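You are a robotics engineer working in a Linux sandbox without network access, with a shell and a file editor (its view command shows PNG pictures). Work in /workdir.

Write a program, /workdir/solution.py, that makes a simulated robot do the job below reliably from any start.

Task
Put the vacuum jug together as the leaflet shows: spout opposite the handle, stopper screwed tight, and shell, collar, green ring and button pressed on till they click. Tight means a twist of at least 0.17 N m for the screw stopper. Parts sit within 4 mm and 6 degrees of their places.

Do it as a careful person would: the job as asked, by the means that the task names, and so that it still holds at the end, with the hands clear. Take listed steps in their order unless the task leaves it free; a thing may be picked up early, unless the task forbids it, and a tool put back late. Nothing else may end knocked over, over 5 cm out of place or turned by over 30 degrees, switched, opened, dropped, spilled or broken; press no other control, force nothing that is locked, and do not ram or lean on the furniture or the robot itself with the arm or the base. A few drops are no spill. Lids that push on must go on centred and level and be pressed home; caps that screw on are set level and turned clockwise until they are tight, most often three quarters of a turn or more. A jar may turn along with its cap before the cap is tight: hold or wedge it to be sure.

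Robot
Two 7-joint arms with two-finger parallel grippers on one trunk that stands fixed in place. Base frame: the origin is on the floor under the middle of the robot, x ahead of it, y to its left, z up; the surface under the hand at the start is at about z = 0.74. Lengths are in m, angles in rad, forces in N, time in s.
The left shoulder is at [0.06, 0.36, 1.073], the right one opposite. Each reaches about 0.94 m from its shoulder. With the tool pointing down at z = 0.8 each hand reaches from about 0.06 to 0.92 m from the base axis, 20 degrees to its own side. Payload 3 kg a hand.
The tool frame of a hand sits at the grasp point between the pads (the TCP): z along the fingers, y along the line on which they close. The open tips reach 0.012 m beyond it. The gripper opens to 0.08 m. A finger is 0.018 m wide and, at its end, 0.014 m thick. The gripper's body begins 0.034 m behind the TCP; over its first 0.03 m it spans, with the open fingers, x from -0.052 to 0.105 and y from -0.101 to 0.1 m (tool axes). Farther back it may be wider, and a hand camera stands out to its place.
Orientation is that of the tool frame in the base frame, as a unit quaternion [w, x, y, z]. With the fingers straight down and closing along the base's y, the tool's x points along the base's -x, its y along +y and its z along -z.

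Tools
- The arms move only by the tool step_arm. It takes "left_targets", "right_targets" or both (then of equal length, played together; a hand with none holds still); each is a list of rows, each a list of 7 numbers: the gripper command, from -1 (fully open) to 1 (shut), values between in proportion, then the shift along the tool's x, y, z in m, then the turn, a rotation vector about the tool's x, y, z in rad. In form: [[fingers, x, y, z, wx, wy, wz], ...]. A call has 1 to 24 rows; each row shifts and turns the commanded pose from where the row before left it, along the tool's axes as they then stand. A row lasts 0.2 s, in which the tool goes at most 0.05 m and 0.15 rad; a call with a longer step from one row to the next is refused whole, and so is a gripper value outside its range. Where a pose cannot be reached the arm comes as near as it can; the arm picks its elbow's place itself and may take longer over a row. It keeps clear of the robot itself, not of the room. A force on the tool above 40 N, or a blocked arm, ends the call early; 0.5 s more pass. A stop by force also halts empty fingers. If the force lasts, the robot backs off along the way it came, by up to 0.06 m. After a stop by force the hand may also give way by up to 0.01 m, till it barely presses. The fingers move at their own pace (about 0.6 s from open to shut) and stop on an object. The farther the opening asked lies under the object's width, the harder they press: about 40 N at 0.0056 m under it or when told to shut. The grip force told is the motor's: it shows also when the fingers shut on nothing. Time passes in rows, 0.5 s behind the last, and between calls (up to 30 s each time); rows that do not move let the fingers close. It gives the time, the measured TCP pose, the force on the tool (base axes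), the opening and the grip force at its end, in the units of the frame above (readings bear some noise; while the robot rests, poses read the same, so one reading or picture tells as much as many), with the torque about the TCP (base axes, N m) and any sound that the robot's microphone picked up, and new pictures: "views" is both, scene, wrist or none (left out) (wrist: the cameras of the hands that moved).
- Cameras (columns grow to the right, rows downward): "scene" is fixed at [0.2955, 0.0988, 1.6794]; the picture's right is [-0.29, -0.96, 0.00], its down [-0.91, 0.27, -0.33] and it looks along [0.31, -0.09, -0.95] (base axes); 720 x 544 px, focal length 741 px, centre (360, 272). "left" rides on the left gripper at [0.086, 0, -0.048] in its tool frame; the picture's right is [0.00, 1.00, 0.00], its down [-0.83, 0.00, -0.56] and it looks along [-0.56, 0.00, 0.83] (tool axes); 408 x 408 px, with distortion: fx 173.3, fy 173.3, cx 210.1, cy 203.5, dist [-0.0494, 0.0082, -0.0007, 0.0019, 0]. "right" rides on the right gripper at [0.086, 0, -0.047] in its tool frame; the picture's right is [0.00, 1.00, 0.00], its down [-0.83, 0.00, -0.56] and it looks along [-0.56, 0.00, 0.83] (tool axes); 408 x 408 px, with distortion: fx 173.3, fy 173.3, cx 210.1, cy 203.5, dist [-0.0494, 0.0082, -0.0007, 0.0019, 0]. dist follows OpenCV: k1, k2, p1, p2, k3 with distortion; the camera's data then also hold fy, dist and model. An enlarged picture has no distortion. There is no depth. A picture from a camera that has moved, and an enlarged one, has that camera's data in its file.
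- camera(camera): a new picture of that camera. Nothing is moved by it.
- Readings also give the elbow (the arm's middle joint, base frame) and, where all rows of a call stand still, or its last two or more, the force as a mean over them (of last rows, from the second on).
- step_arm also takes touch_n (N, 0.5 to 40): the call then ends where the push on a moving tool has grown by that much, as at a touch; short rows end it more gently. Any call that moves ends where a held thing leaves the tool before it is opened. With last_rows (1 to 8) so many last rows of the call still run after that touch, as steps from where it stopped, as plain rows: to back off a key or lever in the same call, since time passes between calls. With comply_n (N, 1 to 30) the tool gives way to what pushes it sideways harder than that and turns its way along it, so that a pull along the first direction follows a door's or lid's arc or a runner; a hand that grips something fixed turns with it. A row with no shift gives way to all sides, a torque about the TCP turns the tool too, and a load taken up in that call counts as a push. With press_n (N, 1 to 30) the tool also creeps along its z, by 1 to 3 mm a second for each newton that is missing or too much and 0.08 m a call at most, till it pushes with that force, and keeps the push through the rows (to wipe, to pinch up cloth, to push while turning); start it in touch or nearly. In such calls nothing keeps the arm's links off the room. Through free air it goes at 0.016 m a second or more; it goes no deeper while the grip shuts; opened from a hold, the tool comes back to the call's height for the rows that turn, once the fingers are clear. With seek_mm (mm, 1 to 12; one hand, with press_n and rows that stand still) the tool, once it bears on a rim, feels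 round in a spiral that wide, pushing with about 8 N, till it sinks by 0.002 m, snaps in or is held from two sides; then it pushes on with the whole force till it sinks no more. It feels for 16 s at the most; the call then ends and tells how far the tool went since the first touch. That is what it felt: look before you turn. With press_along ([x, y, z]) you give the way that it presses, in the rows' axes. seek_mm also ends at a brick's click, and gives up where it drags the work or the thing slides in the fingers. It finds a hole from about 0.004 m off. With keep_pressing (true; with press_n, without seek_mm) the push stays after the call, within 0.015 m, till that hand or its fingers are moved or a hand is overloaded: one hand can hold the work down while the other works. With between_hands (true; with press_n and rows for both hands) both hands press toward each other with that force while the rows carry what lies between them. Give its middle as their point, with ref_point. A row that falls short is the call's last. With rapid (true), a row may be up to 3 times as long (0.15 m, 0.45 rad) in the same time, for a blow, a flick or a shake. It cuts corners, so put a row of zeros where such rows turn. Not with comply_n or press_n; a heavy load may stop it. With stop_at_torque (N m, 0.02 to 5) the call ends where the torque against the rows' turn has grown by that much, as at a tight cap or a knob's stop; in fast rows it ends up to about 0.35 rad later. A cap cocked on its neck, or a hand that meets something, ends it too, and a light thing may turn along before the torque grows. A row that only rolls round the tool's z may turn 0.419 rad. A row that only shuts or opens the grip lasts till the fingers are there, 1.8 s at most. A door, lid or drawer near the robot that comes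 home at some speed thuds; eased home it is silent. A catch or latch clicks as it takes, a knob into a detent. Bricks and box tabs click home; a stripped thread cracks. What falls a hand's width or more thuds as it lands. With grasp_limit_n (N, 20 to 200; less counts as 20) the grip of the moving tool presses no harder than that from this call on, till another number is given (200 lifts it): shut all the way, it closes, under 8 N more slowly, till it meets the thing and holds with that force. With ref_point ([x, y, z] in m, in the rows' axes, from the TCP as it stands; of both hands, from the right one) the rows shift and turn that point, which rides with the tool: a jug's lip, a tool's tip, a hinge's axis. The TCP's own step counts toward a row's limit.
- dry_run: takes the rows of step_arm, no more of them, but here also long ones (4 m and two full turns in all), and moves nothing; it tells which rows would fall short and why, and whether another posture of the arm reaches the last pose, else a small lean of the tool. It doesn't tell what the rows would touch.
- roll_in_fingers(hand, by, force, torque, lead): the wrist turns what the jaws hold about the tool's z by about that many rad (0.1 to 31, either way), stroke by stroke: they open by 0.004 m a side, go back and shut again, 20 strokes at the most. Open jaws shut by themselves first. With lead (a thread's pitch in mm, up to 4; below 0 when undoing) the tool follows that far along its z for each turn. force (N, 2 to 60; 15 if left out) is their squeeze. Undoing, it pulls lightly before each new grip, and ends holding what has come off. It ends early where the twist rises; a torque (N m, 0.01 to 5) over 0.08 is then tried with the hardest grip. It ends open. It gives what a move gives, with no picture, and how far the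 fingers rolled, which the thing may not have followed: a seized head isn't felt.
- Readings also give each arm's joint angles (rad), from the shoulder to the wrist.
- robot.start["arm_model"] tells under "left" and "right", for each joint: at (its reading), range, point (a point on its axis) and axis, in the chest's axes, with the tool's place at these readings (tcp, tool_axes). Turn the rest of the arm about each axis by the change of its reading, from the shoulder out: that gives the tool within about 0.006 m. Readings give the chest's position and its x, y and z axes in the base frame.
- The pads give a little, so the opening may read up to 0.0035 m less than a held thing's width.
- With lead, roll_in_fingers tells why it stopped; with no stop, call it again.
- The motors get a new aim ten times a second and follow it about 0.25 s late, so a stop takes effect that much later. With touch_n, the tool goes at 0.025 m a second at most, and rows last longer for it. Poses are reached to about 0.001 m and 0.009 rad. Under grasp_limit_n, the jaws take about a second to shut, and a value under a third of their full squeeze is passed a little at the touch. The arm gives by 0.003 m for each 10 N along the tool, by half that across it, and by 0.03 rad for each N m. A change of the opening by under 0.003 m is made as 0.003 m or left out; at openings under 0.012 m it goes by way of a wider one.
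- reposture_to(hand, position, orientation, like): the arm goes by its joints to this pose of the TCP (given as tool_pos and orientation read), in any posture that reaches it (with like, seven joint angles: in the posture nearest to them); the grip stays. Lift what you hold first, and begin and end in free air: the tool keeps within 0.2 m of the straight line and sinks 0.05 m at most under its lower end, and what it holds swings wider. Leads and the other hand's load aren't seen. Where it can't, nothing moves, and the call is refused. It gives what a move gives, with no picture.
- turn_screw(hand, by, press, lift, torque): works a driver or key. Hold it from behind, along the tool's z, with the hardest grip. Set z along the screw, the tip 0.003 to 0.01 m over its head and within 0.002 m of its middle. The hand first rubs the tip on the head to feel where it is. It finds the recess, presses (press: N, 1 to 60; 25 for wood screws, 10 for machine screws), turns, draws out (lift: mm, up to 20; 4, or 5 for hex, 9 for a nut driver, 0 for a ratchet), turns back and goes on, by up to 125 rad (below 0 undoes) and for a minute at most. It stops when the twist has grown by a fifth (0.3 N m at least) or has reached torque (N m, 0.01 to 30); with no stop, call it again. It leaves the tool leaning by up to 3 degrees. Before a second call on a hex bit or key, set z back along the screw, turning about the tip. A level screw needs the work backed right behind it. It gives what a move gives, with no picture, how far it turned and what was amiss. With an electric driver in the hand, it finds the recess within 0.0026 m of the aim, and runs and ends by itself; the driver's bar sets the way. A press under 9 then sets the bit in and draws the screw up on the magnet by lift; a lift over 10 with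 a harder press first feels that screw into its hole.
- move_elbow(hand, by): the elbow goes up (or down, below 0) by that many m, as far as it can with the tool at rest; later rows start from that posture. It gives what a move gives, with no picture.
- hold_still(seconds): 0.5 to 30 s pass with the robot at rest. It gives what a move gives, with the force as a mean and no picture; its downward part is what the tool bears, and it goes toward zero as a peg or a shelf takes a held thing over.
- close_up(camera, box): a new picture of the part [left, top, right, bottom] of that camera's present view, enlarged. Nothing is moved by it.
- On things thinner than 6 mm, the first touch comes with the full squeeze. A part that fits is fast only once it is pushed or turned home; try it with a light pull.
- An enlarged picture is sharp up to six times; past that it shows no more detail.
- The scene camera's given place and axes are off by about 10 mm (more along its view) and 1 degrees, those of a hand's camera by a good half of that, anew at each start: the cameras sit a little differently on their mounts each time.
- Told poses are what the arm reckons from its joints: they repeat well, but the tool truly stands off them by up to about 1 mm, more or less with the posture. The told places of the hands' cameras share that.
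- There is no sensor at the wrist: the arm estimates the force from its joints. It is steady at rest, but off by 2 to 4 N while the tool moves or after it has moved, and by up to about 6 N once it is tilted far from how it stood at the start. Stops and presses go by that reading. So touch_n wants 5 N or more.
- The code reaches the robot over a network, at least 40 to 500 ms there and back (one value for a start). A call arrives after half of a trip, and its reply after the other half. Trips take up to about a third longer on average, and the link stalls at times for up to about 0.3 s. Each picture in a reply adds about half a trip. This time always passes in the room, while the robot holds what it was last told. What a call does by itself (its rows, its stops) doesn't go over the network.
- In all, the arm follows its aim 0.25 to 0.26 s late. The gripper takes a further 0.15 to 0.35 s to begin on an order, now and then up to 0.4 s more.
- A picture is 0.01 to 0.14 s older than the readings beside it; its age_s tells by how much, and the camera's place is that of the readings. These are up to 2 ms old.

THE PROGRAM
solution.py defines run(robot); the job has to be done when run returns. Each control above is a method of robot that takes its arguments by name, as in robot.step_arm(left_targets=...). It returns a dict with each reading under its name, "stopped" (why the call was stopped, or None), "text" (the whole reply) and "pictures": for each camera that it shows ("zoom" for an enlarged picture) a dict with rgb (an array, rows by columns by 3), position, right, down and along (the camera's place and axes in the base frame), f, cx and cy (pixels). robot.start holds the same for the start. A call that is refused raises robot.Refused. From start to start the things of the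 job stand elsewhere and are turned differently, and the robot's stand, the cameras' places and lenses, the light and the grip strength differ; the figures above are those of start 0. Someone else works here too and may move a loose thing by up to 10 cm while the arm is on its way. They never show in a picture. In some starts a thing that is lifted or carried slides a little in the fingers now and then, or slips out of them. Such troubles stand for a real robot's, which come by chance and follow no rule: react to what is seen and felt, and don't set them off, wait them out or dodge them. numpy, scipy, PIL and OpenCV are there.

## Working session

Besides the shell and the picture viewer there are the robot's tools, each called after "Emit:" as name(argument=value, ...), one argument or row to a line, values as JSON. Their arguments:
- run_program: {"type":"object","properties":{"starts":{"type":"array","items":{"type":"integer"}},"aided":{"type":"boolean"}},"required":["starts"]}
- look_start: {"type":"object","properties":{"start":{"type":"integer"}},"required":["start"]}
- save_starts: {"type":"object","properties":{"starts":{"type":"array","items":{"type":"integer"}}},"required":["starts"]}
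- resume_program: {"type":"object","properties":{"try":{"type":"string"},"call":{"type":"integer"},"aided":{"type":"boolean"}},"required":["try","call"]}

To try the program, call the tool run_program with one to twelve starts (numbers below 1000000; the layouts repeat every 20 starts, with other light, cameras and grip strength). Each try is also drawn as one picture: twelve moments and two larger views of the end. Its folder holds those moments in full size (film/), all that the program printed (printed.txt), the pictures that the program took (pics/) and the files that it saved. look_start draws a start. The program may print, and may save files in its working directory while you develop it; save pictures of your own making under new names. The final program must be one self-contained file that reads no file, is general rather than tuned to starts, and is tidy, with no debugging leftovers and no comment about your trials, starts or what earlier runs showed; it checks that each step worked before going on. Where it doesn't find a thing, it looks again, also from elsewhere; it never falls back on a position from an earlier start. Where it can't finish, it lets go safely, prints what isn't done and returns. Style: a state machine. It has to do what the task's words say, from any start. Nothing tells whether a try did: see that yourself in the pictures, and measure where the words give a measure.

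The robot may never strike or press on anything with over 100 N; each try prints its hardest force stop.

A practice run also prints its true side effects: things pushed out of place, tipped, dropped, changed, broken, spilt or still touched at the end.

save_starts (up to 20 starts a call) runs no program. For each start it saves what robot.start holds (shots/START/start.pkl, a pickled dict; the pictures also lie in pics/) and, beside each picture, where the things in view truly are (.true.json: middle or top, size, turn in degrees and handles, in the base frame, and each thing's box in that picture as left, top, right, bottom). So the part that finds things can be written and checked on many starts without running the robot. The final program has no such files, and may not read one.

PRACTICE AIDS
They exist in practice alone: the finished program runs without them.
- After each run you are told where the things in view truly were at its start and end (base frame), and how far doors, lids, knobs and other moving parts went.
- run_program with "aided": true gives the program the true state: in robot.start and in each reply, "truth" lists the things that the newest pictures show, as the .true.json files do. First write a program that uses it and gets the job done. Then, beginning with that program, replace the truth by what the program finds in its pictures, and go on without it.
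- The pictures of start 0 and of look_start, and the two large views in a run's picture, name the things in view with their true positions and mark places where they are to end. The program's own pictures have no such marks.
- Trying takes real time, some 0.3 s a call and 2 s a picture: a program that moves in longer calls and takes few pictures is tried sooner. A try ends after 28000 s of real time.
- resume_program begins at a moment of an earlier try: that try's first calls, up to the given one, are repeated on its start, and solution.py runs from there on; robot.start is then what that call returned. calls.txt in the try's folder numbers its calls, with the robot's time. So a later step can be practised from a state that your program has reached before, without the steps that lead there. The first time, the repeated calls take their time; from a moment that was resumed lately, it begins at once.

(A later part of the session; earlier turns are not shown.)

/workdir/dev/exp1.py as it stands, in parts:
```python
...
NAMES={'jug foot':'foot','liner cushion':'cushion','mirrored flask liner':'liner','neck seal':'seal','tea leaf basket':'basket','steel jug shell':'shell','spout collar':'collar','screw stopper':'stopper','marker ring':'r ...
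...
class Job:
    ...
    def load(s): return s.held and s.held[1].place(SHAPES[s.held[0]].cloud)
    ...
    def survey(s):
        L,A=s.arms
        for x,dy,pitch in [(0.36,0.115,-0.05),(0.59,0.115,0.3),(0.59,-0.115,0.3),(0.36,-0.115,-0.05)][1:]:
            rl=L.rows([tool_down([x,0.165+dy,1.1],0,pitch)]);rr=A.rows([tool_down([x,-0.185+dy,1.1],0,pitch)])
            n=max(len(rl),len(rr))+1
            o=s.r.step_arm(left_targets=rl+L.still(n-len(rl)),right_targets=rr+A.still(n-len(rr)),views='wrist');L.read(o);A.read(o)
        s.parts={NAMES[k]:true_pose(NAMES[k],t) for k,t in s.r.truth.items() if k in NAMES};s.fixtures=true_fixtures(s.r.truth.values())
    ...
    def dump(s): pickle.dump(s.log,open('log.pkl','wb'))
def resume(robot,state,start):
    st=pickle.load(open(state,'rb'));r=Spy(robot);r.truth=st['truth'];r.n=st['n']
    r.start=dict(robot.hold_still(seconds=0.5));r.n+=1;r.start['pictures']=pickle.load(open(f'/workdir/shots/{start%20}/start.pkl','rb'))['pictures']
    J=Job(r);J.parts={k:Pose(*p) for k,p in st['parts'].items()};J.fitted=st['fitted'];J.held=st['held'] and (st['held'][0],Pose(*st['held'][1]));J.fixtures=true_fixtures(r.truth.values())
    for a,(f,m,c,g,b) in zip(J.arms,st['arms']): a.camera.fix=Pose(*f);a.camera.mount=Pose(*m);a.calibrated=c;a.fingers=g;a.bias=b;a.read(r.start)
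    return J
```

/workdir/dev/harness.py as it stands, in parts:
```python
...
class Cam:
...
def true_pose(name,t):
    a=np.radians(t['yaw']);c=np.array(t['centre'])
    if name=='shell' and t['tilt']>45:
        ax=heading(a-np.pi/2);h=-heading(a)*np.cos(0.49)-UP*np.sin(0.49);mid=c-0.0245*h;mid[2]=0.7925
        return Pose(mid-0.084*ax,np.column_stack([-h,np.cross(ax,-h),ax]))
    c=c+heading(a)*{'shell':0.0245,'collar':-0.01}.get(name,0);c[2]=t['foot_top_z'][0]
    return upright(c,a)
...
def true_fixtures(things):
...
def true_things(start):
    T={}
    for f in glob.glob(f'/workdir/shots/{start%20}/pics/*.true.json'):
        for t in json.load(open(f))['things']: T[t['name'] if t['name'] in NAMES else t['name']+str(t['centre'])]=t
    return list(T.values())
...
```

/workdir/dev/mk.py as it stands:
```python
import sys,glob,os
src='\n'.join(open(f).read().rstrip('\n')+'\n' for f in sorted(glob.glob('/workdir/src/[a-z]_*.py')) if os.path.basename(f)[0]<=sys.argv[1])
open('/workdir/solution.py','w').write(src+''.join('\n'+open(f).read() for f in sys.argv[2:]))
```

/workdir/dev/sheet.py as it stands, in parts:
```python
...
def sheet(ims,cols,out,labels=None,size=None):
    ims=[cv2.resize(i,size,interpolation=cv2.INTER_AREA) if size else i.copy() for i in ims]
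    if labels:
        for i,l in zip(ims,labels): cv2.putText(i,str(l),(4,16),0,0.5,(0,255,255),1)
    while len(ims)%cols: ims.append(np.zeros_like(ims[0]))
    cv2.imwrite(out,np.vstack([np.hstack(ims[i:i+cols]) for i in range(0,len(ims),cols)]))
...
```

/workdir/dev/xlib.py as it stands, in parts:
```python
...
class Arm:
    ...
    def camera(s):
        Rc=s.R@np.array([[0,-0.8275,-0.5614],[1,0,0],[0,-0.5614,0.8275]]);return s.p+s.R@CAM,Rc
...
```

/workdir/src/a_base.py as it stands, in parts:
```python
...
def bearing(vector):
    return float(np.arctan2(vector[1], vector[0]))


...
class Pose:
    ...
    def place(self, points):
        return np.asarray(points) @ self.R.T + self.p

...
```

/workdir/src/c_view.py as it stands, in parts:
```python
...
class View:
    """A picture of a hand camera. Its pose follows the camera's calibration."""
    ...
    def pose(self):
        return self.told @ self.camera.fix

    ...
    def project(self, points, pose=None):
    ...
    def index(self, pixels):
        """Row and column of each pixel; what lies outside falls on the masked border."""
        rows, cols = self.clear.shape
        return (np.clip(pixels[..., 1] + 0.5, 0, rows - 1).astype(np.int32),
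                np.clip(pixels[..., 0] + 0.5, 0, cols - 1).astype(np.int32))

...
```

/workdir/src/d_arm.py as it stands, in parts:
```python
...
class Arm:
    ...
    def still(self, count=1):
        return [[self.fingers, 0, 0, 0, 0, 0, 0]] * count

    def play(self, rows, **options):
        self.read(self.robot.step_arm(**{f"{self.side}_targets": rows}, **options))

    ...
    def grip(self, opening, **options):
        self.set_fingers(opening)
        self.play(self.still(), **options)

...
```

Emit:
resume_program(
  try="018_start5",
  call=335,
  aided=true,
)

```text
start 5: the program ran to its end; ended at 447 s after 92 calls; force stops 0; side effects: none; picture: runs/020_start5/film.png
truly, at the start (base frame, m): jug foot middle [0.491, 0.087, 0.757], turned 1.0 degrees; liner cushion middle [0.622, 0.073, 0.748], turned 16.0 degrees; mirrored flask liner middle [0.518, 0.235, 0.822], turned 73.0 degrees; neck seal middle [0.365, 0.09, 0.747], turned -3.0 degrees; tea leaf basket middle [0.39, -0.106, 0.781], turned -142.0 degrees; steel jug shell middle [0.352, 0.226, 0.781], turned 108.0 degrees; spout collar middle [0.547, -0.042, 0.763], turned -179.0 degrees; screw stopper middle [0.449, -0.221, 0.762], turned 120.0 degrees; marker ring middle [0.301, -0.122, 0.745], turned -171.0 degrees; pouring button middle [0.381, 0.026, 0.751], turned 70.0 degrees; oval serving board middle [0.626, -0.46, 0.832], turned -90.0 degrees; jug leaflet middle [0.82, 0.029, 0.873], turned -75.0 degrees; oval serving board middle [0.684, -0.46, 0.832], turned -90.0 degrees; oval serving board middle [0.568, -0.46, 0.832], turned -90.0 degrees; oval serving board middle [0.742, -0.46, 0.832], turned -90.0 degrees; board holder middle [0.654, -0.46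, 0.777], turned -90.0 degrees
truly, at the end (base frame, m): jug foot middle [0.491, 0.088, 0.757], turned 2.0 degrees; liner cushion middle [0.492, 0.088, 0.753], turned -63.0 degrees; mirrored flask liner middle [0.491, 0.087, 0.843], turned 60.0 degrees; steel jug shell middle [0.477, 0.067, 0.84], turned 55.0 degrees; spout collar middle [0.498, 0.095, 0.934], turned 50.0 degrees; screw stopper middle [0.491, 0.088, 0.962], turned -134.0 degrees; marker ring middle [0.491, 0.088, 0.981], turned -168.0 degrees; pouring button middle [0.381, 0.026, 0.751], turned 70.0 degrees; jug leaflet middle [0.82, 0.029, 0.873], turned -75.0 degrees
 F1.6 foo 1 she 54 col 49 sto 59 z0.941
0.8 z971.5 m0.07 F0.7 foo 1 she 54 col 49 sto 47 z0.941
1.0 z971.4 m0.09 F1.3 foo 1 she 54 col 49 sto 36 z0.941
1.2 z971.3 m0.05 F0.8 foo 1 she 54 col 49 sto 24 z0.941
1.4 z971.2 m0.06 F1.0 foo 1 she 54 col 49 sto 13 z0.941
1.6 z971.1 m0.17 F0.8 foo 1 she 54 col 49 sto 1 z0.941
1.8 z971.1 m0.13 F0.6 foo 1 she 54 col 49 sto -10 z0.941
2.0 z970.9 m0.04 F0.9 foo 1 she 54 col 49 sto -21 z0.941
2.2 z971.0 m0.08 F0.6 foo 1 she 54 col 50 sto -33 z0.941
2.4 z970.7 m0.13 F0.8 foo 2 she 55 col 50 sto -44 z0.941
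2.6 z970.4 m0.05 F1.3 foo 2 she 55 col 50 sto -56 z0.940
2.8 z970.5 m0.00 F2.2 foo 2 she 55 col 50 sto -67 z0.940
3.0 z970.3 m-0.03 F0.5 foo 2 she 55 col 50 sto -79 z0.940
3.2 z970.2 m-0.06 F0.0 foo 2 she 55 col 50 sto -90 z0.940
3.4 z970.2 m0.17 F0.5 foo 2 she 55 col 50 sto -102 z0.940
3.6 z970.0 m0.13 F1.4 foo 2 she 55 col 50 sto -113 z0.940
3.8 z970.0 m0.01 F1.0 foo 2 she 55 col 50 sto -125 z0.940
4.0 z969.9 m-0.01 F0.4 foo 2 she 55 col 50 sto -136 z0.940
   top stopper [-0.4  -0.05 -0.31] q 0.84 h 0.097
   T basket [ -0.54   0.48 143.  ] yaw -131.0 tilt 0 [0.883, 0.966]
   T shell [-0.49  0.55 16.  ] yaw 55.0 tilt 0 [0.756, 0.924]
   T collar [  0.03  -0.18 170.  ] yaw 50.0 tilt 0 [0.91, 0.957]
   T stopper [ -0.54   0.48 200.  ] yaw -136.0 tilt 0 [0.94, 0.984]
== state tight call 385
pick ring right yaw 1.05 gap 0.030 call 385
   top ring [ 0.45 -0.15  0.  ] q 0.92 h 0.098
   both [ 0.04 -0.02  0.26] z 0.26 q 0.82
   inhand [ 0.   -0.03 -0.12] tilt [ 0.73 -0.2  -0.  ] q 0.90 w 0.0456 F [1.4 1.  2.8]
   held [ 0.63  0.1  14.48]
   inhand [-0.01 -0.    0.01] tilt [-0.14 -0.36 -0.  ] q 0.84 w 0.0456 F [0.8 0.9 0. ]
   top stopper [ 0.13 -0.23 -0.28] q 0.91 h 0.097
   hover stopper [-0.03  0.02 -0.25] z 199.75 q 0.69 yaw 1.05
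   inhand [-0.    0.01 -0.02] tilt [ 0.48 -1.21  0.  ] q 0.78 w 0.0456 F [ 1.2 -0.3  0. ]
     # 417 step_arm ['heard: snap'] ["right joints allow a turn about the tool's z of", 'heard']
   creep 10.5:0.3 9.1:-0.4 7.6:-0.5 6.3:-0.2 4.3:-0.3 3.4:0.3 1.9:1.1 1.3:4.2 1.2:7.6 1.2:8.3 1.1:11.6 1.0:15.6 1.0:17.6 -0.1:20.8 -0.2:22.3 -1.0:23.2 -2.7:23.7 -2.7:26.1 -2.8:30.3 xy [0.78 1.77] F [-0.2 -2.9 30.3] w 0.0452
   inhand [ 0.04  0.   -2.38] tilt [-3.82  8.67  0.  ] q 0.84 w 0.0452 F [-0.3 -1.8 32. ]
   T ring [  0.46   1.48 236.  ] yaw -168.0 tilt 0 [0.976, 0.987]
   top stopper [ 0.86  0.85 -0.17] q 0.60 h 0.097
   T ring [  0.46   1.48 236.  ] yaw -168.0 tilt 0 [0.976, 0.987]
== state ring call 427
```

```bash
cd /workdir && cat > dev/r4.py <<'EOF'
def yaws(J,L):
    J.r.camera(camera=L.side);return ' '.join('%s %.0f'%(NAMES[k][:3],t['yaw'])+(' z%.3f'%t['foot_top_z'][0] if 'stop' in k else '') for k,t in J.r.truth.items() if NAMES.get(k) in('stopper','collar','foot'))
def run(robot):
    J=resume(robot,'/workdir/runs/018_start5/state_screwed.pkl',5)
    try:
        L=J.arms[1]
        L.grip(0.062);L.play([[L.fingers,0,0,0,0,0,-0.4]]*12)
        L.grip(0,grasp_limit_n=20);L.play([[1,0,0,0.0002,0,0,0.4]]*9)
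        L.grip(0.062);L.play([[L.fingers,0,0,0,0,0,-0.4]]*9)
        L.grip(0,grasp_limit_n=20);print('w',L.opening,L.force,yaws(J,L));tot=8.4
        for i in range(24):
            L.play([[1,0,0,0.0001,0,0,0.15]]);tot+=0.15
            print('%.2f z%.1f m%.2f F%.1f'%(tot,L.pose.p[2]*1e3,L.moment[2],L.force[2]),yaws(J,L))
    finally: J.dump()
EOF
python3 dev/mk.py e dev/exp1.py dev/r4.py
```

```text
(no output)
```

Emit:
resume_program(
  try="018_start5",
  call=335,
  aided=true,
)

```text
start 5: the program ran to its end; ended at 412 s after 57 calls; force stops 0; side effects: vj collar is still touched; vj stopper is still touched; picture: runs/021_start5/film.png
truly, at the start (base frame, m): jug foot middle [0.491, 0.087, 0.757], turned 1.0 degrees; liner cushion middle [0.622, 0.073, 0.748], turned 16.0 degrees; mirrored flask liner middle [0.518, 0.235, 0.822], turned 73.0 degrees; neck seal middle [0.365, 0.09, 0.747], turned -3.0 degrees; tea leaf basket middle [0.39, -0.106, 0.781], turned -142.0 degrees; steel jug shell middle [0.352, 0.226, 0.781], turned 108.0 degrees; spout collar middle [0.547, -0.042, 0.763], turned -179.0 degrees; screw stopper middle [0.449, -0.221, 0.762], turned 120.0 degrees; marker ring middle [0.301, -0.122, 0.745], turned -171.0 degrees; pouring button middle [0.381, 0.026, 0.751], turned 70.0 degrees; oval serving board middle [0.626, -0.46, 0.832], turned -90.0 degrees; jug leaflet middle [0.82, 0.029, 0.873], turned -75.0 degrees; oval serving board middle [0.684, -0.46, 0.832], turned -90.0 degrees; oval serving board middle [0.568, -0.46, 0.832], turned -90.0 degrees; oval serving board middle [0.742, -0.46, 0.832], turned -90.0 degrees; board holder middle [0.654, -0.46, 0.777], turned -90.0 degrees
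truly, at the end (base frame, m): jug foot middle [0.49, 0.087, 0.757], turned -91.0 degrees; steel jug shell middle [0.471, 0.102, 0.84], turned -38.0 degrees; spout collar middle [0.497, 0.08, 0.934], turned -43.0 degrees; screw stopper middle [0.49, 0.087, 0.961], turned 41.0 degrees; marker ring middle [0.301, -0.122, 0.745], turned -171.0 degrees; pouring button middle [0.381, 0.026, 0.751], turned 70.0 degrees; jug leaflet middle [0.82, 0.029, 0.873], turned -75.0 degrees
w 0.0507 [0.8 1.3 1.6] foo 1 col 49 sto -114 z0.940
8.55 z969.7 m0.12 F0.2 foo 1 col 49 sto -122 z0.940
8.70 z969.6 m0.12 F1.0 foo 1 col 49 sto -131 z0.940
8.85 z969.5 m0.05 F0.6 foo 1 col 49 sto -139 z0.940
9.00 z969.5 m0.04 F0.5 foo 1 col 49 sto -148 z0.940
9.15 z969.4 m0.04 F1.5 foo 1 col 49 sto -157 z0.940
9.30 z969.2 m0.04 F1.2 foo 1 col 49 sto -165 z0.940
9.45 z969.4 m0.01 F0.8 foo 1 col 49 sto -174 z0.939
9.60 z969.4 m0.02 F1.1 foo 1 col 49 sto 178 z0.939
9.75 z969.4 m0.09 F0.9 foo 1 col 49 sto 169 z0.939
9.90 z969.3 m0.08 F1.2 foo 1 col 49 sto 161 z0.939
10.05 z969.2 m0.06 F1.0 foo 1 col 49 sto 152 z0.939
10.20 z969.1 m0.03 F0.2 foo 1 col 49 sto 143 z0.939
10.35 z969.0 m0.17 F1.1 foo 0 col 48 sto 135 z0.939
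10.50 z969.1 m0.24 F1.4 foo -8 col 40 sto 126 z0.939
10.65 z969.0 m0.09 F2.1 foo -17 col 31 sto 118 z0.939
10.80 z969.1 m0.14 F0.7 foo -25 col 23 sto 109 z0.939
10.95 z969.2 m0.23 F1.0 foo -34 col 14 sto 101 z0.939
11.10 z969.0 m0.17 F0.3 foo -41 col 7 sto 92 z0.939
11.25 z968.9 m0.19 F2.9 foo -50 col -1 sto 83 z0.939
11.40 z968.8 m0.23 F3.6 foo -58 col -10 sto 75 z0.939
11.55 z968.8 m0.30 F4.0 foo -66 col -18 sto 66 z0.939
11.70 z968.9 m0.28 F4.1 foo -75 col -26 sto 58 z0.939
11.85 z968.8 m0.24 F4.0 foo -83 col -34 sto 49 z0.939
12.00 z968.9 m0.17 F3.5 foo -91 col -43 sto 41 z0.939
```

```bash
cd /workdir && cat > dev/r4.py <<'EOF'
def yaws(J,L):
    J.r.camera(camera=L.side);return ' '.join('%s %.0f'%(NAMES[k][:3],t['yaw'])+(' z%.3f'%t['foot_top_z'][0] if 'stop' in k else '') for k,t in J.r.truth.items() if NAMES.get(k) in('stopper','collar'))
def run(robot):
    J=resume(robot,'/workdir/runs/018_start5/state_screwed.pkl',5)
    try:
        L=J.arms[1]
        L.grip(0.062);L.play([[L.fingers,0,0,0,0,0,-0.4]]*12)
        L.grip(0,grasp_limit_n=20);L.play([[1,0,0,0.0002,0,0,0.4]]*9)
        L.grip(0.062);L.play([[L.fingers,0,0,0,0,0,-0.4]]*9)
        L.grip(0,grasp_limit_n=200);print('w',L.opening,L.force,L.moment,yaws(J,L));tot=8.4
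        L.play(L.still(4),press_n=14,keep_pressing=True);print(L.force,L.moment,L.pose.p[2])
        def show(tag): print(tag,'y%.0f z%.1f m%.2f F%.1f'%(np.degrees(bearing(L.pose.R[:,1])),L.pose.p[2]*1e3,L.moment[2],L.force[2]),yaws(J,L))
        L.play([[1,0,0,0,0,0,0.12]]*24,press_n=14,stop_at_torque=0.25);show('stop');print(L.text[-900:])
        for i in range(10):
            L.play([[1,0,0,0,0,0,0.04]],press_n=14);show('14')
        for i in range(8):
            L.play([[1,0,0,0,0,0,0.04]],press_n=24);show('24')
        for i in range(14):
            L.play([[1,0,0,0,0,0,-0.04]],press_n=24);show('back')
    finally: J.dump()
EOF
python3 dev/mk.py e dev/exp1.py dev/r4.py
```

```text
(no output)
```

Emit:
resume_program(
  try="018_start5",
  call=335,
  aided=true,
)

```text
start 5: the program ran to its end; ended at 426 s after 76 calls; force stops 0; side effects: vj stopper is still touched; picture: runs/022_start5/film.png
truly, at the start (base frame, m): jug foot middle [0.491, 0.087, 0.757], turned 1.0 degrees; liner cushion middle [0.622, 0.073, 0.748], turned 16.0 degrees; mirrored flask liner middle [0.518, 0.235, 0.822], turned 73.0 degrees; neck seal middle [0.365, 0.09, 0.747], turned -3.0 degrees; tea leaf basket middle [0.39, -0.106, 0.781], turned -142.0 degrees; steel jug shell middle [0.352, 0.226, 0.781], turned 108.0 degrees; spout collar middle [0.547, -0.042, 0.763], turned -179.0 degrees; screw stopper middle [0.449, -0.221, 0.762], turned 120.0 degrees; marker ring middle [0.301, -0.122, 0.745], turned -171.0 degrees; pouring button middle [0.381, 0.026, 0.751], turned 70.0 degrees; oval serving board middle [0.626, -0.46, 0.832], turned -90.0 degrees; jug leaflet middle [0.82, 0.029, 0.873], turned -75.0 degrees; oval serving board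 middle [0.684, -0.46, 0.832], turned -90.0 degrees; oval serving board middle [0.568, -0.46, 0.832], turned -90.0 degrees; oval serving board middle [0.742, -0.46, 0.832], turned -90.0 degrees; board holder middle [0.654, -0.46, 0.777], turned -90.0 degrees
truly, at the end (base frame, m): jug foot middle [0.491, 0.089, 0.757], turned 1.0 degrees; steel jug shell middle [0.477, 0.069, 0.84], turned 54.0 degrees; spout collar middle [0.498, 0.096, 0.934], turned 49.0 degrees; screw stopper middle [0.491, 0.089, 0.96], turned 72.0 degrees; marker ring middle [0.301, -0.122, 0.745], turned -171.0 degrees; pouring button middle [0.381, 0.026, 0.751], turned 70.0 degrees; jug leaflet middle [0.82, 0.029, 0.873], turned -75.0 degrees
.940
[-0.3 -2.  13.5] [-0.18  0.1   0.12] 0.9703884089986119
stop y160 z968.8 m0.06 F16.1 col 49 sto 82 z0.938
t: 398.2
left_tool_pos: [0.3011, 0.5614, 1.1468]
left_orientation: [0.0, -0.246, 0.969, -0.002]
left_force: [-1.1, -1.9, 0.1]
left_moment: [0.26, -0.11, -0.04]
left_grip_width: 0.0575
left_grip_force: 0.1
left_joint angles: [-0.548, -0.794, -0.115, 2.571, -0.08, 1.365, -0.113]
left_elbow: [-0.0879, 0.281, 1.353]
right_tool_pos: [0.4917, 0.0881, 0.9686]
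right_orientation: [0.0, -0.574, 0.819, 0.003]
right_force: [0.8, -0.6, 16.1]
right_moment: [-0.13, -0.12, 0.06]
right_grip_width: 0.0507
right_grip_force: 31.6
right_joint angles: [-0.175, 0.656, 1.131, 1.864, -0.675, 1.07, 0.003]
right_elbow: [0.2902, -0.325, 1.3019]
right joints allow a turn about the tool's z of: [2.269, -3.84]
chest position: [-0.0001, -0.0002, 1.0731]
chest axes: [[1.0, 0.0, 0.0002], [0.0, 1.0, 0.0001], [-0.0002, -0.0001, 1.0]]
14 y158 z968.8 m0.08 F14.2 col 49 sto 79 z0.938
14 y156 z968.8 m0.10 F12.9 col 49 sto 77 z0.938
14 y153 z968.8 m0.10 F13.2 col 49 sto 75 z0.938
14 y151 z968.8 m-0.01 F16.5 col 49 sto 73 z0.938
14 y148 z968.8 m-0.04 F13.7 col 49 sto 70 z0.938
14 y146 z968.7 m-0.03 F13.5 col 49 sto 68 z0.938
14 y144 z968.7 m-0.01 F13.3 col 49 sto 65 z0.938
14 y142 z968.7 m0.00 F15.9 col 49 sto 63 z0.938
14 y139 z968.7 m0.08 F13.1 col 49 sto 61 z0.938
14 y137 z968.7 m0.06 F12.9 col 49 sto 59 z0.938
24 y135 z968.6 m0.11 F21.5 col 49 sto 56 z0.938
24 y133 z968.5 m0.07 F23.8 col 49 sto 54 z0.938
24 y130 z968.5 m0.07 F23.8 col 49 sto 52 z0.938
24 y128 z968.5 m0.08 F24.5 col 49 sto 50 z0.938
24 y126 z968.5 m0.06 F22.5 col 49 sto 47 z0.938
24 y123 z968.5 m0.03 F22.3 col 49 sto 45 z0.938
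24 y121 z968.4 m0.00 F21.7 col 49 sto 43 z0.938
24 y119 z968.4 m-0.03 F26.4 col 49 sto 40 z0.938
back y121 z968.4 m-0.03 F24.3 col 49 sto 42 z0.938
back y123 z968.4 m-0.11 F24.2 col 49 sto 45 z0.938
back y125 z968.5 m-0.15 F24.0 col 49 sto 47 z0.938
back y128 z968.5 m-0.10 F24.1 col 49 sto 50 z0.938
back y130 z968.5 m-0.10 F23.9 col 49 sto 52 z0.938
back y132 z968.5 m-0.04 F23.6 col 49 sto 54 z0.938
back y135 z968.5 m-0.06 F23.2 col 49 sto 56 z0.938
back y137 z968.5 m-0.03 F23.9 col 49 sto 59 z0.938
back y139 z968.6 m-0.02 F23.5 col 49 sto 61 z0.938
back y142 z968.8 m0.00 F23.2 col 49 sto 63 z0.938
back y144 z968.8 m-0.01 F23.6 col 49 sto 66 z0.938
back y146 z968.8 m0.05 F22.4 col 49 sto 68 z0.938
back y148 z968.8 m0.06 F27.1 col 49 sto 70 z0.938
back y151 z968.8 m0.08 F23.5 col 49 sto 72 z0.938
```

```bash
cd /workdir && head -32 runs/022_start5/printed.txt | cut -c1-420
```

```text
w 0.0507 [0.1 0.1 0.6] [-0.04  0.04  0.12] col 49 sto -113 z0.940
[-0.3 -2.  13.5] [-0.18  0.1   0.12] 0.9703884089986119
stop y160 z968.8 m0.06 F16.1 col 49 sto 82 z0.938
t: 398.2
left_tool_pos: [0.3011, 0.5614, 1.1468]
left_orientation: [0.0, -0.246, 0.969, -0.002]
left_force: [-1.1, -1.9, 0.1]
left_moment: [0.26, -0.11, -0.04]
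left_grip_width: 0.0575
left_grip_force: 0.1
left_joint angles: [-0.548, -0.794, -0.115, 2.571, -0.08, 1.365, -0.113]
left_elbow: [-0.0879, 0.281, 1.353]
right_tool_pos: [0.4917, 0.0881, 0.9686]
right_orientation: [0.0, -0.574, 0.819, 0.003]
right_force: [0.8, -0.6, 16.1]
right_moment: [-0.13, -0.12, 0.06]
right_grip_width: 0.0507
right_grip_force: 31.6
right_joint angles: [-0.175, 0.656, 1.131, 1.864, -0.675, 1.07, 0.003]
right_elbow: [0.2902, -0.325, 1.3019]
right joints allow a turn about the tool's z of: [2.269, -3.84]
chest position: [-0.0001, -0.0002, 1.0731]
chest axes: [[1.0, 0.0, 0.0002], [0.0, 1.0, 0.0001], [-0.0002, -0.0001, 1.0]]
14 y158 z968.8 m0.08 F14.2 col 49 sto 79 z0.938
14 y156 z968.8 m0.10 F12.9 col 49 sto 77 z0.938
14 y153 z968.8 m0.10 F13.2 col 49 sto 75 z0.938
14 y151 z968.8 m-0.01 F16.5 col 49 sto 73 z0.938
14 y148 z968.8 m-0.04 F13.7 col 49 sto 70 z0.938
14 y146 z968.7 m-0.03 F13.5 col 49 sto 68 z0.938
14 y144 z968.7 m-0.01 F13.3 col 49 sto 65 z0.938
14 y142 z968.7 m0.00 F15.9 col 49 sto 63 z0.938
14 y139 z968.7 m0.08 F13.1 col 49 sto 61 z0.938
```

```bash
cd /workdir && cat > dev/r4.py <<'EOF'
def yaws(J,L):
    J.r.camera(camera=L.side);return ' '.join('%s %.0f'%(NAMES[k][:3],t['yaw'])+(' z%.3f'%t['foot_top_z'][0] if 'stop' in k else '') for k,t in J.r.truth.items() if NAMES.get(k) in('stopper','collar'))
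def run(robot):
    J=resume(robot,'/workdir/runs/018_start5/state_screwed.pkl',5)
    try:
        L=J.arms[1]
        def show(tag): print(tag,'y%.0f z%.1f m%.2f F%.1f'%(np.degrees(bearing(L.pose.R[:,1])),L.pose.p[2]*1e3,L.moment[2],L.force[2]),yaws(J,L))
        L.grip(0.062);L.play([[L.fingers,0,0,0,0,0,-0.4]]*12)
        L.grip(0,grasp_limit_n=200);L.play(L.still(2)+[[1,0,0,0,0,0,0.3]]*15,press_n=14);show('a')
        L.play([[1,0,0,-0.004,0,0,0]]);show('b')
        L.grip(0.062);L.play([[L.fingers,0,0,0,0,0,-0.375]]*12)
        L.grip(0);tot=9.3;show('c')
        L.play(L.still(4),press_n=14,keep_pressing=True)
        for i in range(30):
            L.play([[1,0,0,0,0,0,0.15]],press_n=14 if i<26 else 24);tot+=.15;show('%.2f'%tot)
    finally: J.dump()
EOF
python3 dev/mk.py e dev/exp1.py dev/r4.py
```

```text
(no output)
```

Emit:
resume_program(
  try="018_start5",
  call=335,
  aided=true,
)

```text
start 5: the program ran to its end; ended at 423 s after 73 calls; force stops 0; side effects: vj shell is still touched; picture: runs/023_start5/film.png
truly, at the start (base frame, m): jug foot middle [0.491, 0.087, 0.757], turned 1.0 degrees; liner cushion middle [0.622, 0.073, 0.748], turned 16.0 degrees; mirrored flask liner middle [0.518, 0.235, 0.822], turned 73.0 degrees; neck seal middle [0.365, 0.09, 0.747], turned -3.0 degrees; tea leaf basket middle [0.39, -0.106, 0.781], turned -142.0 degrees; steel jug shell middle [0.352, 0.226, 0.781], turned 108.0 degrees; spout collar middle [0.547, -0.042, 0.763], turned -179.0 degrees; screw stopper middle [0.449, -0.221, 0.762], turned 120.0 degrees; marker ring middle [0.301, -0.122, 0.745], turned -171.0 degrees; pouring button middle [0.381, 0.026, 0.751], turned 70.0 degrees; oval serving board middle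 [0.626, -0.46, 0.832], turned -90.0 degrees; jug leaflet middle [0.82, 0.029, 0.873], turned -75.0 degrees; oval serving board middle [0.684, -0.46, 0.832], turned -90.0 degrees; oval serving board middle [0.568, -0.46, 0.832], turned -90.0 degrees; oval serving board middle [0.742, -0.46, 0.832], turned -90.0 degrees; board holder middle [0.654, -0.46, 0.777], turned -90.0 degrees
truly, at the end (base frame, m): jug foot middle [0.477, 0.142, 0.779], turned -117.0 degrees; steel jug shell middle [0.499, 0.134, 0.864], turned -65.0 degrees; spout collar middle [0.547, 0.075, 0.93], turned -70.0 degrees; screw stopper middle [0.554, 0.074, 0.958], turned 21.0 degrees; marker ring middle [0.301, -0.122, 0.745], turned -171.0 degrees; pouring button middle [0.381, 0.026, 0.751], turned 70.0 degrees; jug leaflet middle [0.82, 0.029, 0.873], turned -75.0 degrees
a y67 z969.7 m0.09 F13.0 col 49 sto -165 z0.939
b y67 z969.8 m0.10 F4.6 col 49 sto -165 z0.939
c y-35 z968.0 m0.06 F1.5 col 74 sto -141 z0.938
9.45 y-44 z951.7 m0.12 F0.8 col 74 sto -141 z0.938
9.60 y-52 z947.2 m0.23 F2.9 col 74 sto -142 z0.938
9.75 y-61 z946.8 m0.12 F9.5 col 69 sto -148 z0.939
9.90 y-69 z946.6 m0.10 F12.1 col 63 sto -155 z0.940
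10.05 y-78 z946.5 m0.03 F13.2 col 57 sto -162 z0.939
10.20 y-86 z946.3 m0.04 F14.8 col 54 sto -170 z0.939
10.35 y-95 z946.3 m-0.06 F14.1 col 51 sto -178 z0.939
10.50 y-104 z946.4 m-0.02 F12.5 col 48 sto 173 z0.939
10.65 y-112 z945.8 m-0.01 F11.4 col 45 sto 165 z0.939
10.80 y-121 z945.8 m0.09 F13.5 col 43 sto 156 z0.938
10.95 y-129 z945.9 m0.05 F15.1 col 40 sto 148 z0.938
11.10 y-138 z945.8 m0.06 F13.3 col 38 sto 139 z0.938
11.25 y-147 z945.4 m0.09 F15.4 col 34 sto 131 z0.938
11.40 y-155 z945.8 m0.20 F11.8 col 32 sto 122 z0.937
11.55 y-164 z945.9 m0.17 F13.6 col 29 sto 114 z0.937
11.70 y-172 z945.7 m-0.03 F14.6 col 24 sto 106 z0.936
11.85 y179 z946.4 m0.04 F13.8 col 17 sto 99 z0.936
12.00 y171 z945.9 m0.08 F16.0 col 10 sto 92 z0.936
12.15 y162 z945.9 m0.07 F13.6 col 4 sto 86 z0.935
12.30 y154 z945.7 m0.16 F13.9 col -1 sto 80 z0.934
12.45 y145 z945.6 m0.08 F15.4 col -7 sto 74 z0.934
12.60 y136 z945.8 m0.02 F12.6 col -14 sto 68 z0.933
12.75 y127 z945.6 m0.10 F13.2 col -21 sto 61 z0.933
12.90 y119 z945.4 m0.01 F13.0 col -28 sto 55 z0.932
13.05 y111 z945.1 m0.06 F13.2 col -34 sto 49 z0.931
13.20 y102 z944.6 m0.13 F13.4 col -41 sto 43 z0.930
     # 401 step_arm ['heard: pop'] ["right joints allow a turn about the tool's z of", 'heard']
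13.35 y93 z943.8 m0.14 F19.9 col -49 sto 37 z0.928
13.50 y85 z942.6 m0.12 F21.1 col -56 sto 32 z0.927
13.65 y76 z941.4 m0.11 F19.3 col -63 sto 26 z0.925
13.80 y67 z937.7 m0.12 F16.1 col -70 sto 21 z0.921
```

```bash
cd /workdir && cat > dev/r4.py <<'EOF'
def yaws(J,L):
    J.r.camera(camera=L.side);return ' '.join('%s %.0f'%(NAMES[k][:3],t['yaw'])+(' z%.3f'%t['foot_top_z'][0] if 'stop' in k else '') for k,t in J.r.truth.items() if NAMES.get(k) in('stopper','collar'))
def run(robot):
    J=resume(robot,'/workdir/runs/018_start5/state_screwed.pkl',5)
    try:
        L=J.arms[1]
        def show(tag): print(tag,'y%.0f z%.1f m%.2f F%.1f'%(np.degrees(bearing(L.pose.R[:,1])),L.pose.p[2]*1e3,L.moment[2],L.force[2]),yaws(J,L))
        def back(n):
            L.grip(0.064);L.play([[L.fingers,0,0,L.pose.p[2]-0.975,0,0,0]]+[[L.fingers,0,0,0,0,0,-0.375]]*n);L.grip(0,grasp_limit_n=200)
        back(12);L.play(L.still(2)+[[1,0,0,0,0,0,0.3]]*15,press_n=14);show('a')
        L.play([[1,0,0,-0.003,0,0,0]]);show('b')
        back(12);tot=9.3;show('c')
        L.play(L.still(4),press_n=14,keep_pressing=True)
        for i in range(30):
            L.play([[1,0,0,0,0,0,0.15]],press_n=14 if i<26 else 24);tot+=.15;show('%.2f'%tot)
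    finally: J.dump()
EOF
python3 dev/mk.py e dev/exp1.py dev/r4.py
```

```text
(no output)
```

Emit:
resume_program(
  try="018_start5",
  call=335,
  aided=true,
)

```text
start 5: the program ran to its end; ended at 423 s after 73 calls; force stops 0; side effects: vj collar is still touched; vj stopper is still touched; picture: runs/024_start5/film.png
truly, at the start (base frame, m): jug foot middle [0.491, 0.087, 0.757], turned 1.0 degrees; liner cushion middle [0.622, 0.073, 0.748], turned 16.0 degrees; mirrored flask liner middle [0.518, 0.235, 0.822], turned 73.0 degrees; neck seal middle [0.365, 0.09, 0.747], turned -3.0 degrees; tea leaf basket middle [0.39, -0.106, 0.781], turned -142.0 degrees; steel jug shell middle [0.352, 0.226, 0.781], turned 108.0 degrees; spout collar middle [0.547, -0.042, 0.763], turned -179.0 degrees; screw stopper middle [0.449, -0.221, 0.762], turned 120.0 degrees; marker ring middle [0.301, -0.122, 0.745], turned -171.0 degrees; pouring button middle [0.381, 0.026, 0.751], turned 70.0 degrees; oval serving board middle [0.626, -0.46, 0.832], turned -90.0 degrees; jug leaflet middle [0.82, 0.029, 0.873], turned -75.0 degrees; oval serving board middle [0.684, -0.46, 0.832], turned -90.0 degrees; oval serving board middle [0.568, -0.46, 0.832], turned -90.0 degrees; oval serving board middle [0.742, -0.46, 0.832], turned -90.0 degrees; board holder middle [0.654, -0.46, 0.777], turned -90.0 degrees
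truly, at the end (base frame, m): jug foot middle [0.492, 0.088, 0.757], turned -61.0 degrees; steel jug shell middle [0.468, 0.092, 0.84], turned -8.0 degrees; spout collar middle [0.501, 0.086, 0.934], turned -13.0 degrees; screw stopper middle [0.492, 0.088, 0.96], turned -55.0 degrees; marker ring middle [0.301, -0.122, 0.745], turned -171.0 degrees; pouring button middle [0.381, 0.026, 0.751], turned 70.0 degrees; jug leaflet middle [0.82, 0.029, 0.873], turned -75.0 degrees
a y50 z968.9 m0.10 F11.3 col 49 sto -165 z0.939
b y50 z968.9 m0.14 F7.0 col 49 sto -165 z0.939
c y-52 z972.1 m0.12 F1.2 col 49 sto -165 z0.940
9.45 y-60 z971.9 m0.05 F12.9 col 49 sto -173 z0.939
9.60 y-69 z971.7 m0.16 F15.2 col 49 sto 178 z0.939
9.75 y-78 z971.7 m0.11 F11.2 col 49 sto 170 z0.939
9.90 y-86 z971.6 m0.04 F13.8 col 49 sto 161 z0.939
10.05 y-95 z971.5 m-0.04 F14.1 col 49 sto 152 z0.939
10.20 y-104 z971.5 m0.10 F13.4 col 49 sto 144 z0.939
10.35 y-112 z971.4 m0.12 F14.4 col 49 sto 135 z0.939
10.50 y-121 z971.3 m0.10 F14.9 col 49 sto 127 z0.939
10.65 y-129 z971.2 m0.14 F13.5 col 49 sto 118 z0.939
10.80 y-138 z970.9 m0.11 F13.9 col 49 sto 110 z0.939
10.95 y-146 z970.8 m0.09 F11.8 col 49 sto 101 z0.939
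11.10 y-155 z970.7 m0.07 F13.0 col 49 sto 92 z0.938
11.25 y-164 z970.6 m0.07 F12.6 col 49 sto 84 z0.939
11.40 y-172 z970.6 m0.03 F15.5 col 49 sto 75 z0.938
11.55 y179 z970.4 m0.05 F14.0 col 49 sto 67 z0.938
11.70 y171 z970.3 m0.03 F12.9 col 49 sto 58 z0.938
11.85 y162 z970.3 m0.04 F14.6 col 49 sto 49 z0.938
12.00 y154 z970.2 m-0.04 F13.0 col 49 sto 41 z0.938
12.15 y145 z970.1 m0.09 F16.6 col 49 sto 32 z0.938
12.30 y137 z970.2 m0.28 F13.0 col 49 sto 24 z0.938
12.45 y128 z970.2 m0.30 F12.6 col 49 sto 16 z0.938
12.60 y119 z970.1 m0.37 F13.7 col 48 sto 7 z0.938
12.75 y111 z970.1 m0.63 F13.2 col 40 sto -1 z0.938
12.90 y103 z969.9 m0.65 F14.0 col 32 sto -9 z0.938
13.05 y94 z970.0 m0.48 F12.3 col 24 sto -18 z0.938
13.20 y86 z969.9 m0.43 F12.1 col 16 sto -26 z0.938
13.35 y77 z968.8 m0.54 F18.3 col 11 sto -30 z0.938
13.50 y69 z968.3 m0.84 F21.3 col 4 sto -37 z0.938
13.65 y60 z968.3 m0.84 F25.0 col -4 sto -46 z0.938
13.80 y52 z968.3 m0.76 F21.7 col -13 sto -55 z0.938
```

```bash
cd /workdir/dev && cat > t10.py <<'EOF'
from harness import *
S=pickle.load(open(f'../runs/010_start{sys.argv[1]}/survey.pkl','rb'))
print(S.keys(),[ (h,np.round(p['position'],2)) for h,p in S['views']])
sheet([p['rgb'][:,:,::-1].copy() for h,p in S['views']],4,'/workdir/v/a.png',[h for h,p in S['views']])
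EOF
python3 t10.py 27; cat sheet.py survey_prog.py
```

```text
dict_keys(['views', 'truth']) [('left', array([0.27, 0.28, 1.14])), ('right', array([ 0.27, -0.07,  1.14])), ('left', array([0.52, 0.28, 1.17])), ('right', array([ 0.52, -0.07,  1.17])), ('left', array([0.52, 0.05, 1.17])), ('right', array([ 0.52, -0.3 ,  1.17])), ('left', array([0.27, 0.05, 1.14])), ('right', array([ 0.27, -0.3 ,  1.14]))]
import sys,pickle,cv2,numpy as np
def sheet(ims,cols,out,labels=None,size=None):
    ims=[cv2.resize(i,size,interpolation=cv2.INTER_AREA) if size else i.copy() for i in ims]
    if labels:
        for i,l in zip(ims,labels): cv2.putText(i,str(l),(4,16),0,0.5,(0,255,255),1)
    while len(ims)%cols: ims.append(np.zeros_like(ims[0]))
    cv2.imwrite(out,np.vstack([np.hstack(ims[i:i+cols]) for i in range(0,len(ims),cols)]))
if __name__=='__main__':
    fs=sys.argv[2:]
    ims=[pickle.load(open(f,'rb'))['pic']['rgb'][:,:,::-1].copy() if f.endswith('pkl') else cv2.imread(f) for f in fs]
    sheet(ims,int(sys.argv[1]),'/workdir/v/a.png',[f.split('/')[-1][:-4] for f in fs],size=ims[0].shape[1::-1])
def run(robot):
    L=Arm(robot,'left');A=Arm(robot,'right')
    log=[]
    for i,(x,dy,pitch) in enumerate([(0.36,0.115,-0.05),(0.59,0.115,0.3),(0.59,-0.115,0.3),(0.36,-0.115,-0.05)]):
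        z=1.10
        rl=L.rows([([x,0.165+dy,z],down(0,pitch))]);rr=A.rows([([x,-0.185+dy,z],down(0,pitch))])
        n=max(len(rl),len(rr))+1;pad=lambda r:r+[[-1,0,0,0,0,0,0]]*(n-len(r))
        o=robot.step_arm(left_targets=pad(rl),right_targets=pad(rr),views='wrist')
        L.take(o);A.take(o);L.cp,L.cR=L.p,L.R;A.cp,A.cR=A.p,A.R
        L.tr(o)
        for h in('left','right'): log.append((h,o['pictures'][h]))
    pickle.dump(dict(views=log,truth=L.truth),open('survey.pkl','wb'))
```

View /workdir/v/a.png

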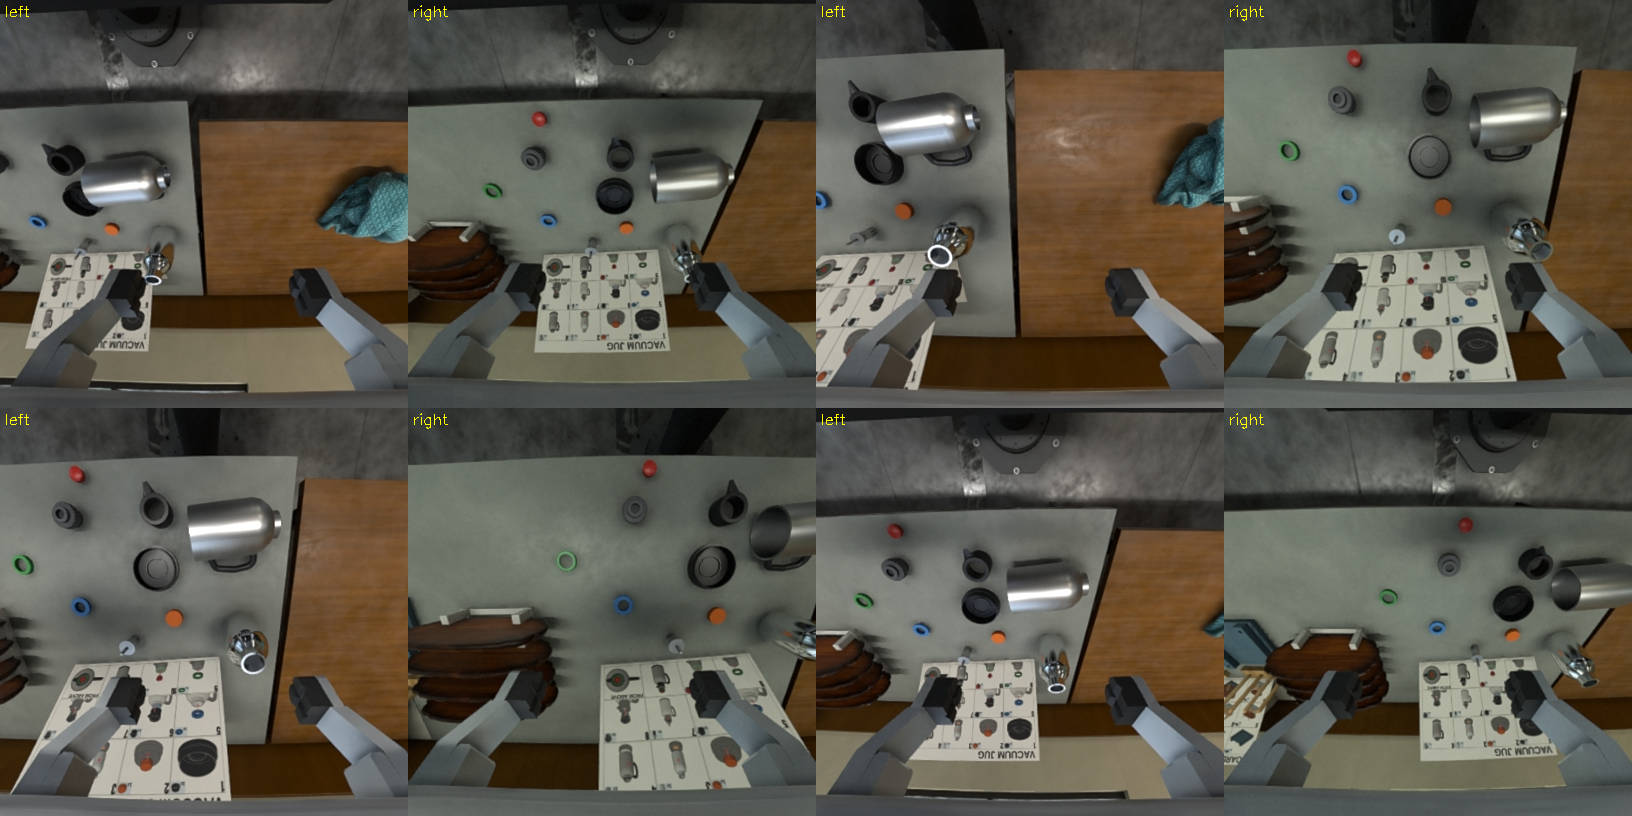

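```bash
cd /workdir/dev && cat >> harness.py <<'EOF'
SETS=[20,21,23,25,27,29,32,33,34,39]
def loadsurvey(n):
    S=pickle.load(open(f'/workdir/runs/010_start{n}/survey.pkl','rb'));cams={h:Cam(hand=h) for h in('left','right')}
    th=true_things(n);th+= [t for t in (S['truth'].values() if isinstance(S['truth'],dict) else S['truth']) if t['name'] in NAMES]
    return [View(p,cams[h],0.08) for h,p in S['views']],{NAMES[t['name']]:true_pose(NAMES[t['name']],t) for t in th if t['name'] in NAMES},th
EOF
cat > t11.py <<'EOF'
from harness import *
for n in SETS:
    V,P,th=loadsurvey(n);out=[]
    for name in ['cushion','seal','ring','button']:
        hs=[]
        for v in V:
            c=v.project(P[name].place([0,0,.01]));r,k=v.index(c)
            if not v.clear[r,k] or min(r,k)<9: continue
            hsv=cv2.cvtColor(v.rgb[r-9:r+10,k-9:k+10].astype(np.float32)/255,cv2.COLOR_RGB2HSV).reshape(-1,3);i=np.argsort(-hsv[:,1]*hsv[:,2])[:25]
            h=hsv[i];h[:,0]=(h[:,0]+30)%360-30;hs.append(np.median(h,0))
        hs=np.array(hs);out.append('%s h%.0f..%.0f s%.2f..%.2f v%.2f'%(name[:4],hs[:,0].min(),hs[:,0].max(),hs[:,1].min(),hs[:,1].max(),np.median(hs[:,2])))
    L=[t for t in th if t['name']=='jug leaflet'][0];fx=true_fixtures([L]);tb=np.array([[x,y,.74] for x in np.arange(.3,.6,.01) for y in np.arange(-.3,.1,.01)])
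    for nm,pts in(('leaf',fx),('table',tb)):
        for h in (0,1):
            c=np.vstack([v.rgb[v.index(v.project(pts))][v.clear[v.index(v.project(pts))]>0] for v in V[h::2]]);out.append(nm+str(np.median(c,0).astype(int)))
    print(n,' | '.join(out))
for i in range(20): print(i,[(np.round(t['centre'],3).tolist(),t['size'],t['yaw']) for t in true_things(i) if t['name']=='jug leaflet'][:1],sorted({t['name'] for t in true_things(i) if t['name'] not in NAMES}-{'jug leaflet','oval serving board','board holder'}))
EOF
python3 t11.py
```

```text
20 cush h21..23 s0.71..0.77 v0.86 | seal h211..213 s0.60..0.63 v0.80 | ring h131..142 s0.25..0.47 v0.61 | butt h2..2 s0.66..0.75 v0.65 | leaf[153 156 152] | leaf[199 202 202] | table[103 109 108] | table[128 135 136]
21 cush h20..22 s0.76..0.81 v0.68 | seal h213..214 s0.57..0.61 v0.55 | ring h122..131 s0.29..0.44 v0.42 | butt h2..3 s0.68..0.75 v0.57 | leaf[119 117 110] | leaf[137 130 122] | table[85 88 85] | table[95 93 88]
23 cush h22..24 s0.71..0.77 v0.70 | seal h212..213 s0.59..0.65 v0.66 | ring h131..140 s0.40..0.50 v0.49 | butt h2..3 s0.71..0.76 v0.55 | leaf[134 145 145] | leaf[139 142 137] | table[ 99 112 114] | table[104 111 109]
25 cush h20..22 s0.74..0.82 v0.77 | seal h210..211 s0.57..0.60 v0.64 | ring h112..125 s0.38..0.47 v0.50 | butt h4..5 s0.70..0.77 v0.66 | leaf[151 147 136] | leaf[178 166 148] | table[100 101  92] | table[123 118 104]Traceback (most recent call last):
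  File "/workdir/dev/t11.py", line 12, in <module>
    L=[t for t in th if t['name']=='jug leaflet'][0];fx=true_fixtures([L]);tb=np.array([[x,y,.74] for x in np.arange(.3,.6,.01) for y in np.arange(-.3,.1,.01)])
      ~~~~~~~~~~~~~~~~~~~~~~~~~~~~~~~~~~~~~~~~~~~^^^
IndexError: list index out of range
```

```bash
cd /workdir/dev && sed -i "s/ if t\['name'\] in NAMES\]$/]/" harness.py && python3 t11.py | tail -26
```

```text
27 cush h21..24 s0.76..0.81 v0.69 | seal h209..213 s0.56..0.61 v0.62 | ring h123..127 s0.29..0.47 v0.53 | butt h3..4 s0.72..0.78 v0.51 | leaf[171 167 157] | leaf[155 157 141] | table[100 103  99] | table[84 90 82]
29 cush h20..22 s0.73..0.82 v0.61 | seal h210..211 s0.53..0.61 v0.63 | ring h121..126 s0.41..0.48 v0.59 | butt h4..4 s0.72..0.77 v0.66 | leaf[115 111 100] | leaf[134 126 110] | table[ 97 100  93] | table[108 107  96]
32 cush h22..23 s0.72..0.76 v0.72 | seal h214..214 s0.63..0.66 v0.64 | ring h135..141 s0.38..0.55 v0.43 | butt h-1..2 s0.60..0.71 v0.55 | leaf[124 130 131] | leaf[130 135 137] | table[ 93 102 105] | table[ 97 106 109]
33 cush h21..23 s0.72..0.79 v0.84 | seal h210..211 s0.56..0.61 v0.72 | ring h120..133 s0.32..0.44 v0.51 | butt h2..4 s0.55..0.77 v0.67 | leaf[168 175 167] | leaf[178 171 155] | table[111 121 116] | table[117 117 106]
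34 cush h19..22 s0.72..0.82 v0.60 | seal h211..212 s0.54..0.64 v0.51 | ring h120..127 s0.32..0.49 v0.41 | butt h3..4 s0.69..0.75 v0.51 | leaf[128 122 109] | leaf[138 138 127] | table[82 80 73] | table[83 85 79]
39 cush h23..205 s0.22..0.78 v0.83 | seal h210..211 s0.52..0.62 v0.70 | ring h130..132 s0.43..0.50 v0.56 | butt h2..3 s0.65..0.72 v0.68 | leaf[144 148 141] | leaf[166 171 163] | table[102 110 105] | table[116 125 119]
0 [([0.847, -0.083, 0.873], [0.42, 0.193, 0.265], -94.0)] []
1 [([0.794, -0.012, 0.873], [0.42, 0.193, 0.265], -89.0)] []
2 [([0.826, -0.054, 0.873], [0.42, 0.193, 0.265], -96.0)] []
3 [([0.813, 0.021, 0.873], [0.42, 0.193, 0.265], -89.0)] []
4 [([0.866, 0.031, 0.873], [0.42, 0.193, 0.265], -81.0)] []
5 [([0.82, 0.029, 0.873], [0.42, 0.193, 0.265], -75.0)] []
6 [([0.909, -0.035, 0.873], [0.42, 0.193, 0.265], -91.0)] []
7 [] []
8 [([0.842, -0.066, 0.873], [0.42, 0.193, 0.265], -85.0)] []
9 [([0.883, 0.066, 0.873], [0.42, 0.193, 0.265], -85.0)] []
10 [] []
11 [([0.778, -0.112, 0.873], [0.42, 0.193, 0.265], -94.0)] []
12 [([0.794, 0.037, 0.873], [0.42, 0.193, 0.265], -91.0)] []
13 [([0.919, 0.016, 0.873], [0.42, 0.193, 0.265], -78.0)] []
14 [([0.821, -0.062, 0.873], [0.42, 0.193, 0.265], -89.0)] []
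15 [([0.841, 0.05, 0.873], [0.42, 0.193, 0.265], -85.0)] []
16 [([0.836, -0.021, 0.873], [0.42, 0.193, 0.265], -102.0)] []
17 [] []
18 [([0.821, -0.071, 0.873], [0.42, 0.193, 0.265], -82.0)] []
19 [([0.751, -0.017, 0.873], [0.42, 0.193, 0.265], -93.0)] []
```

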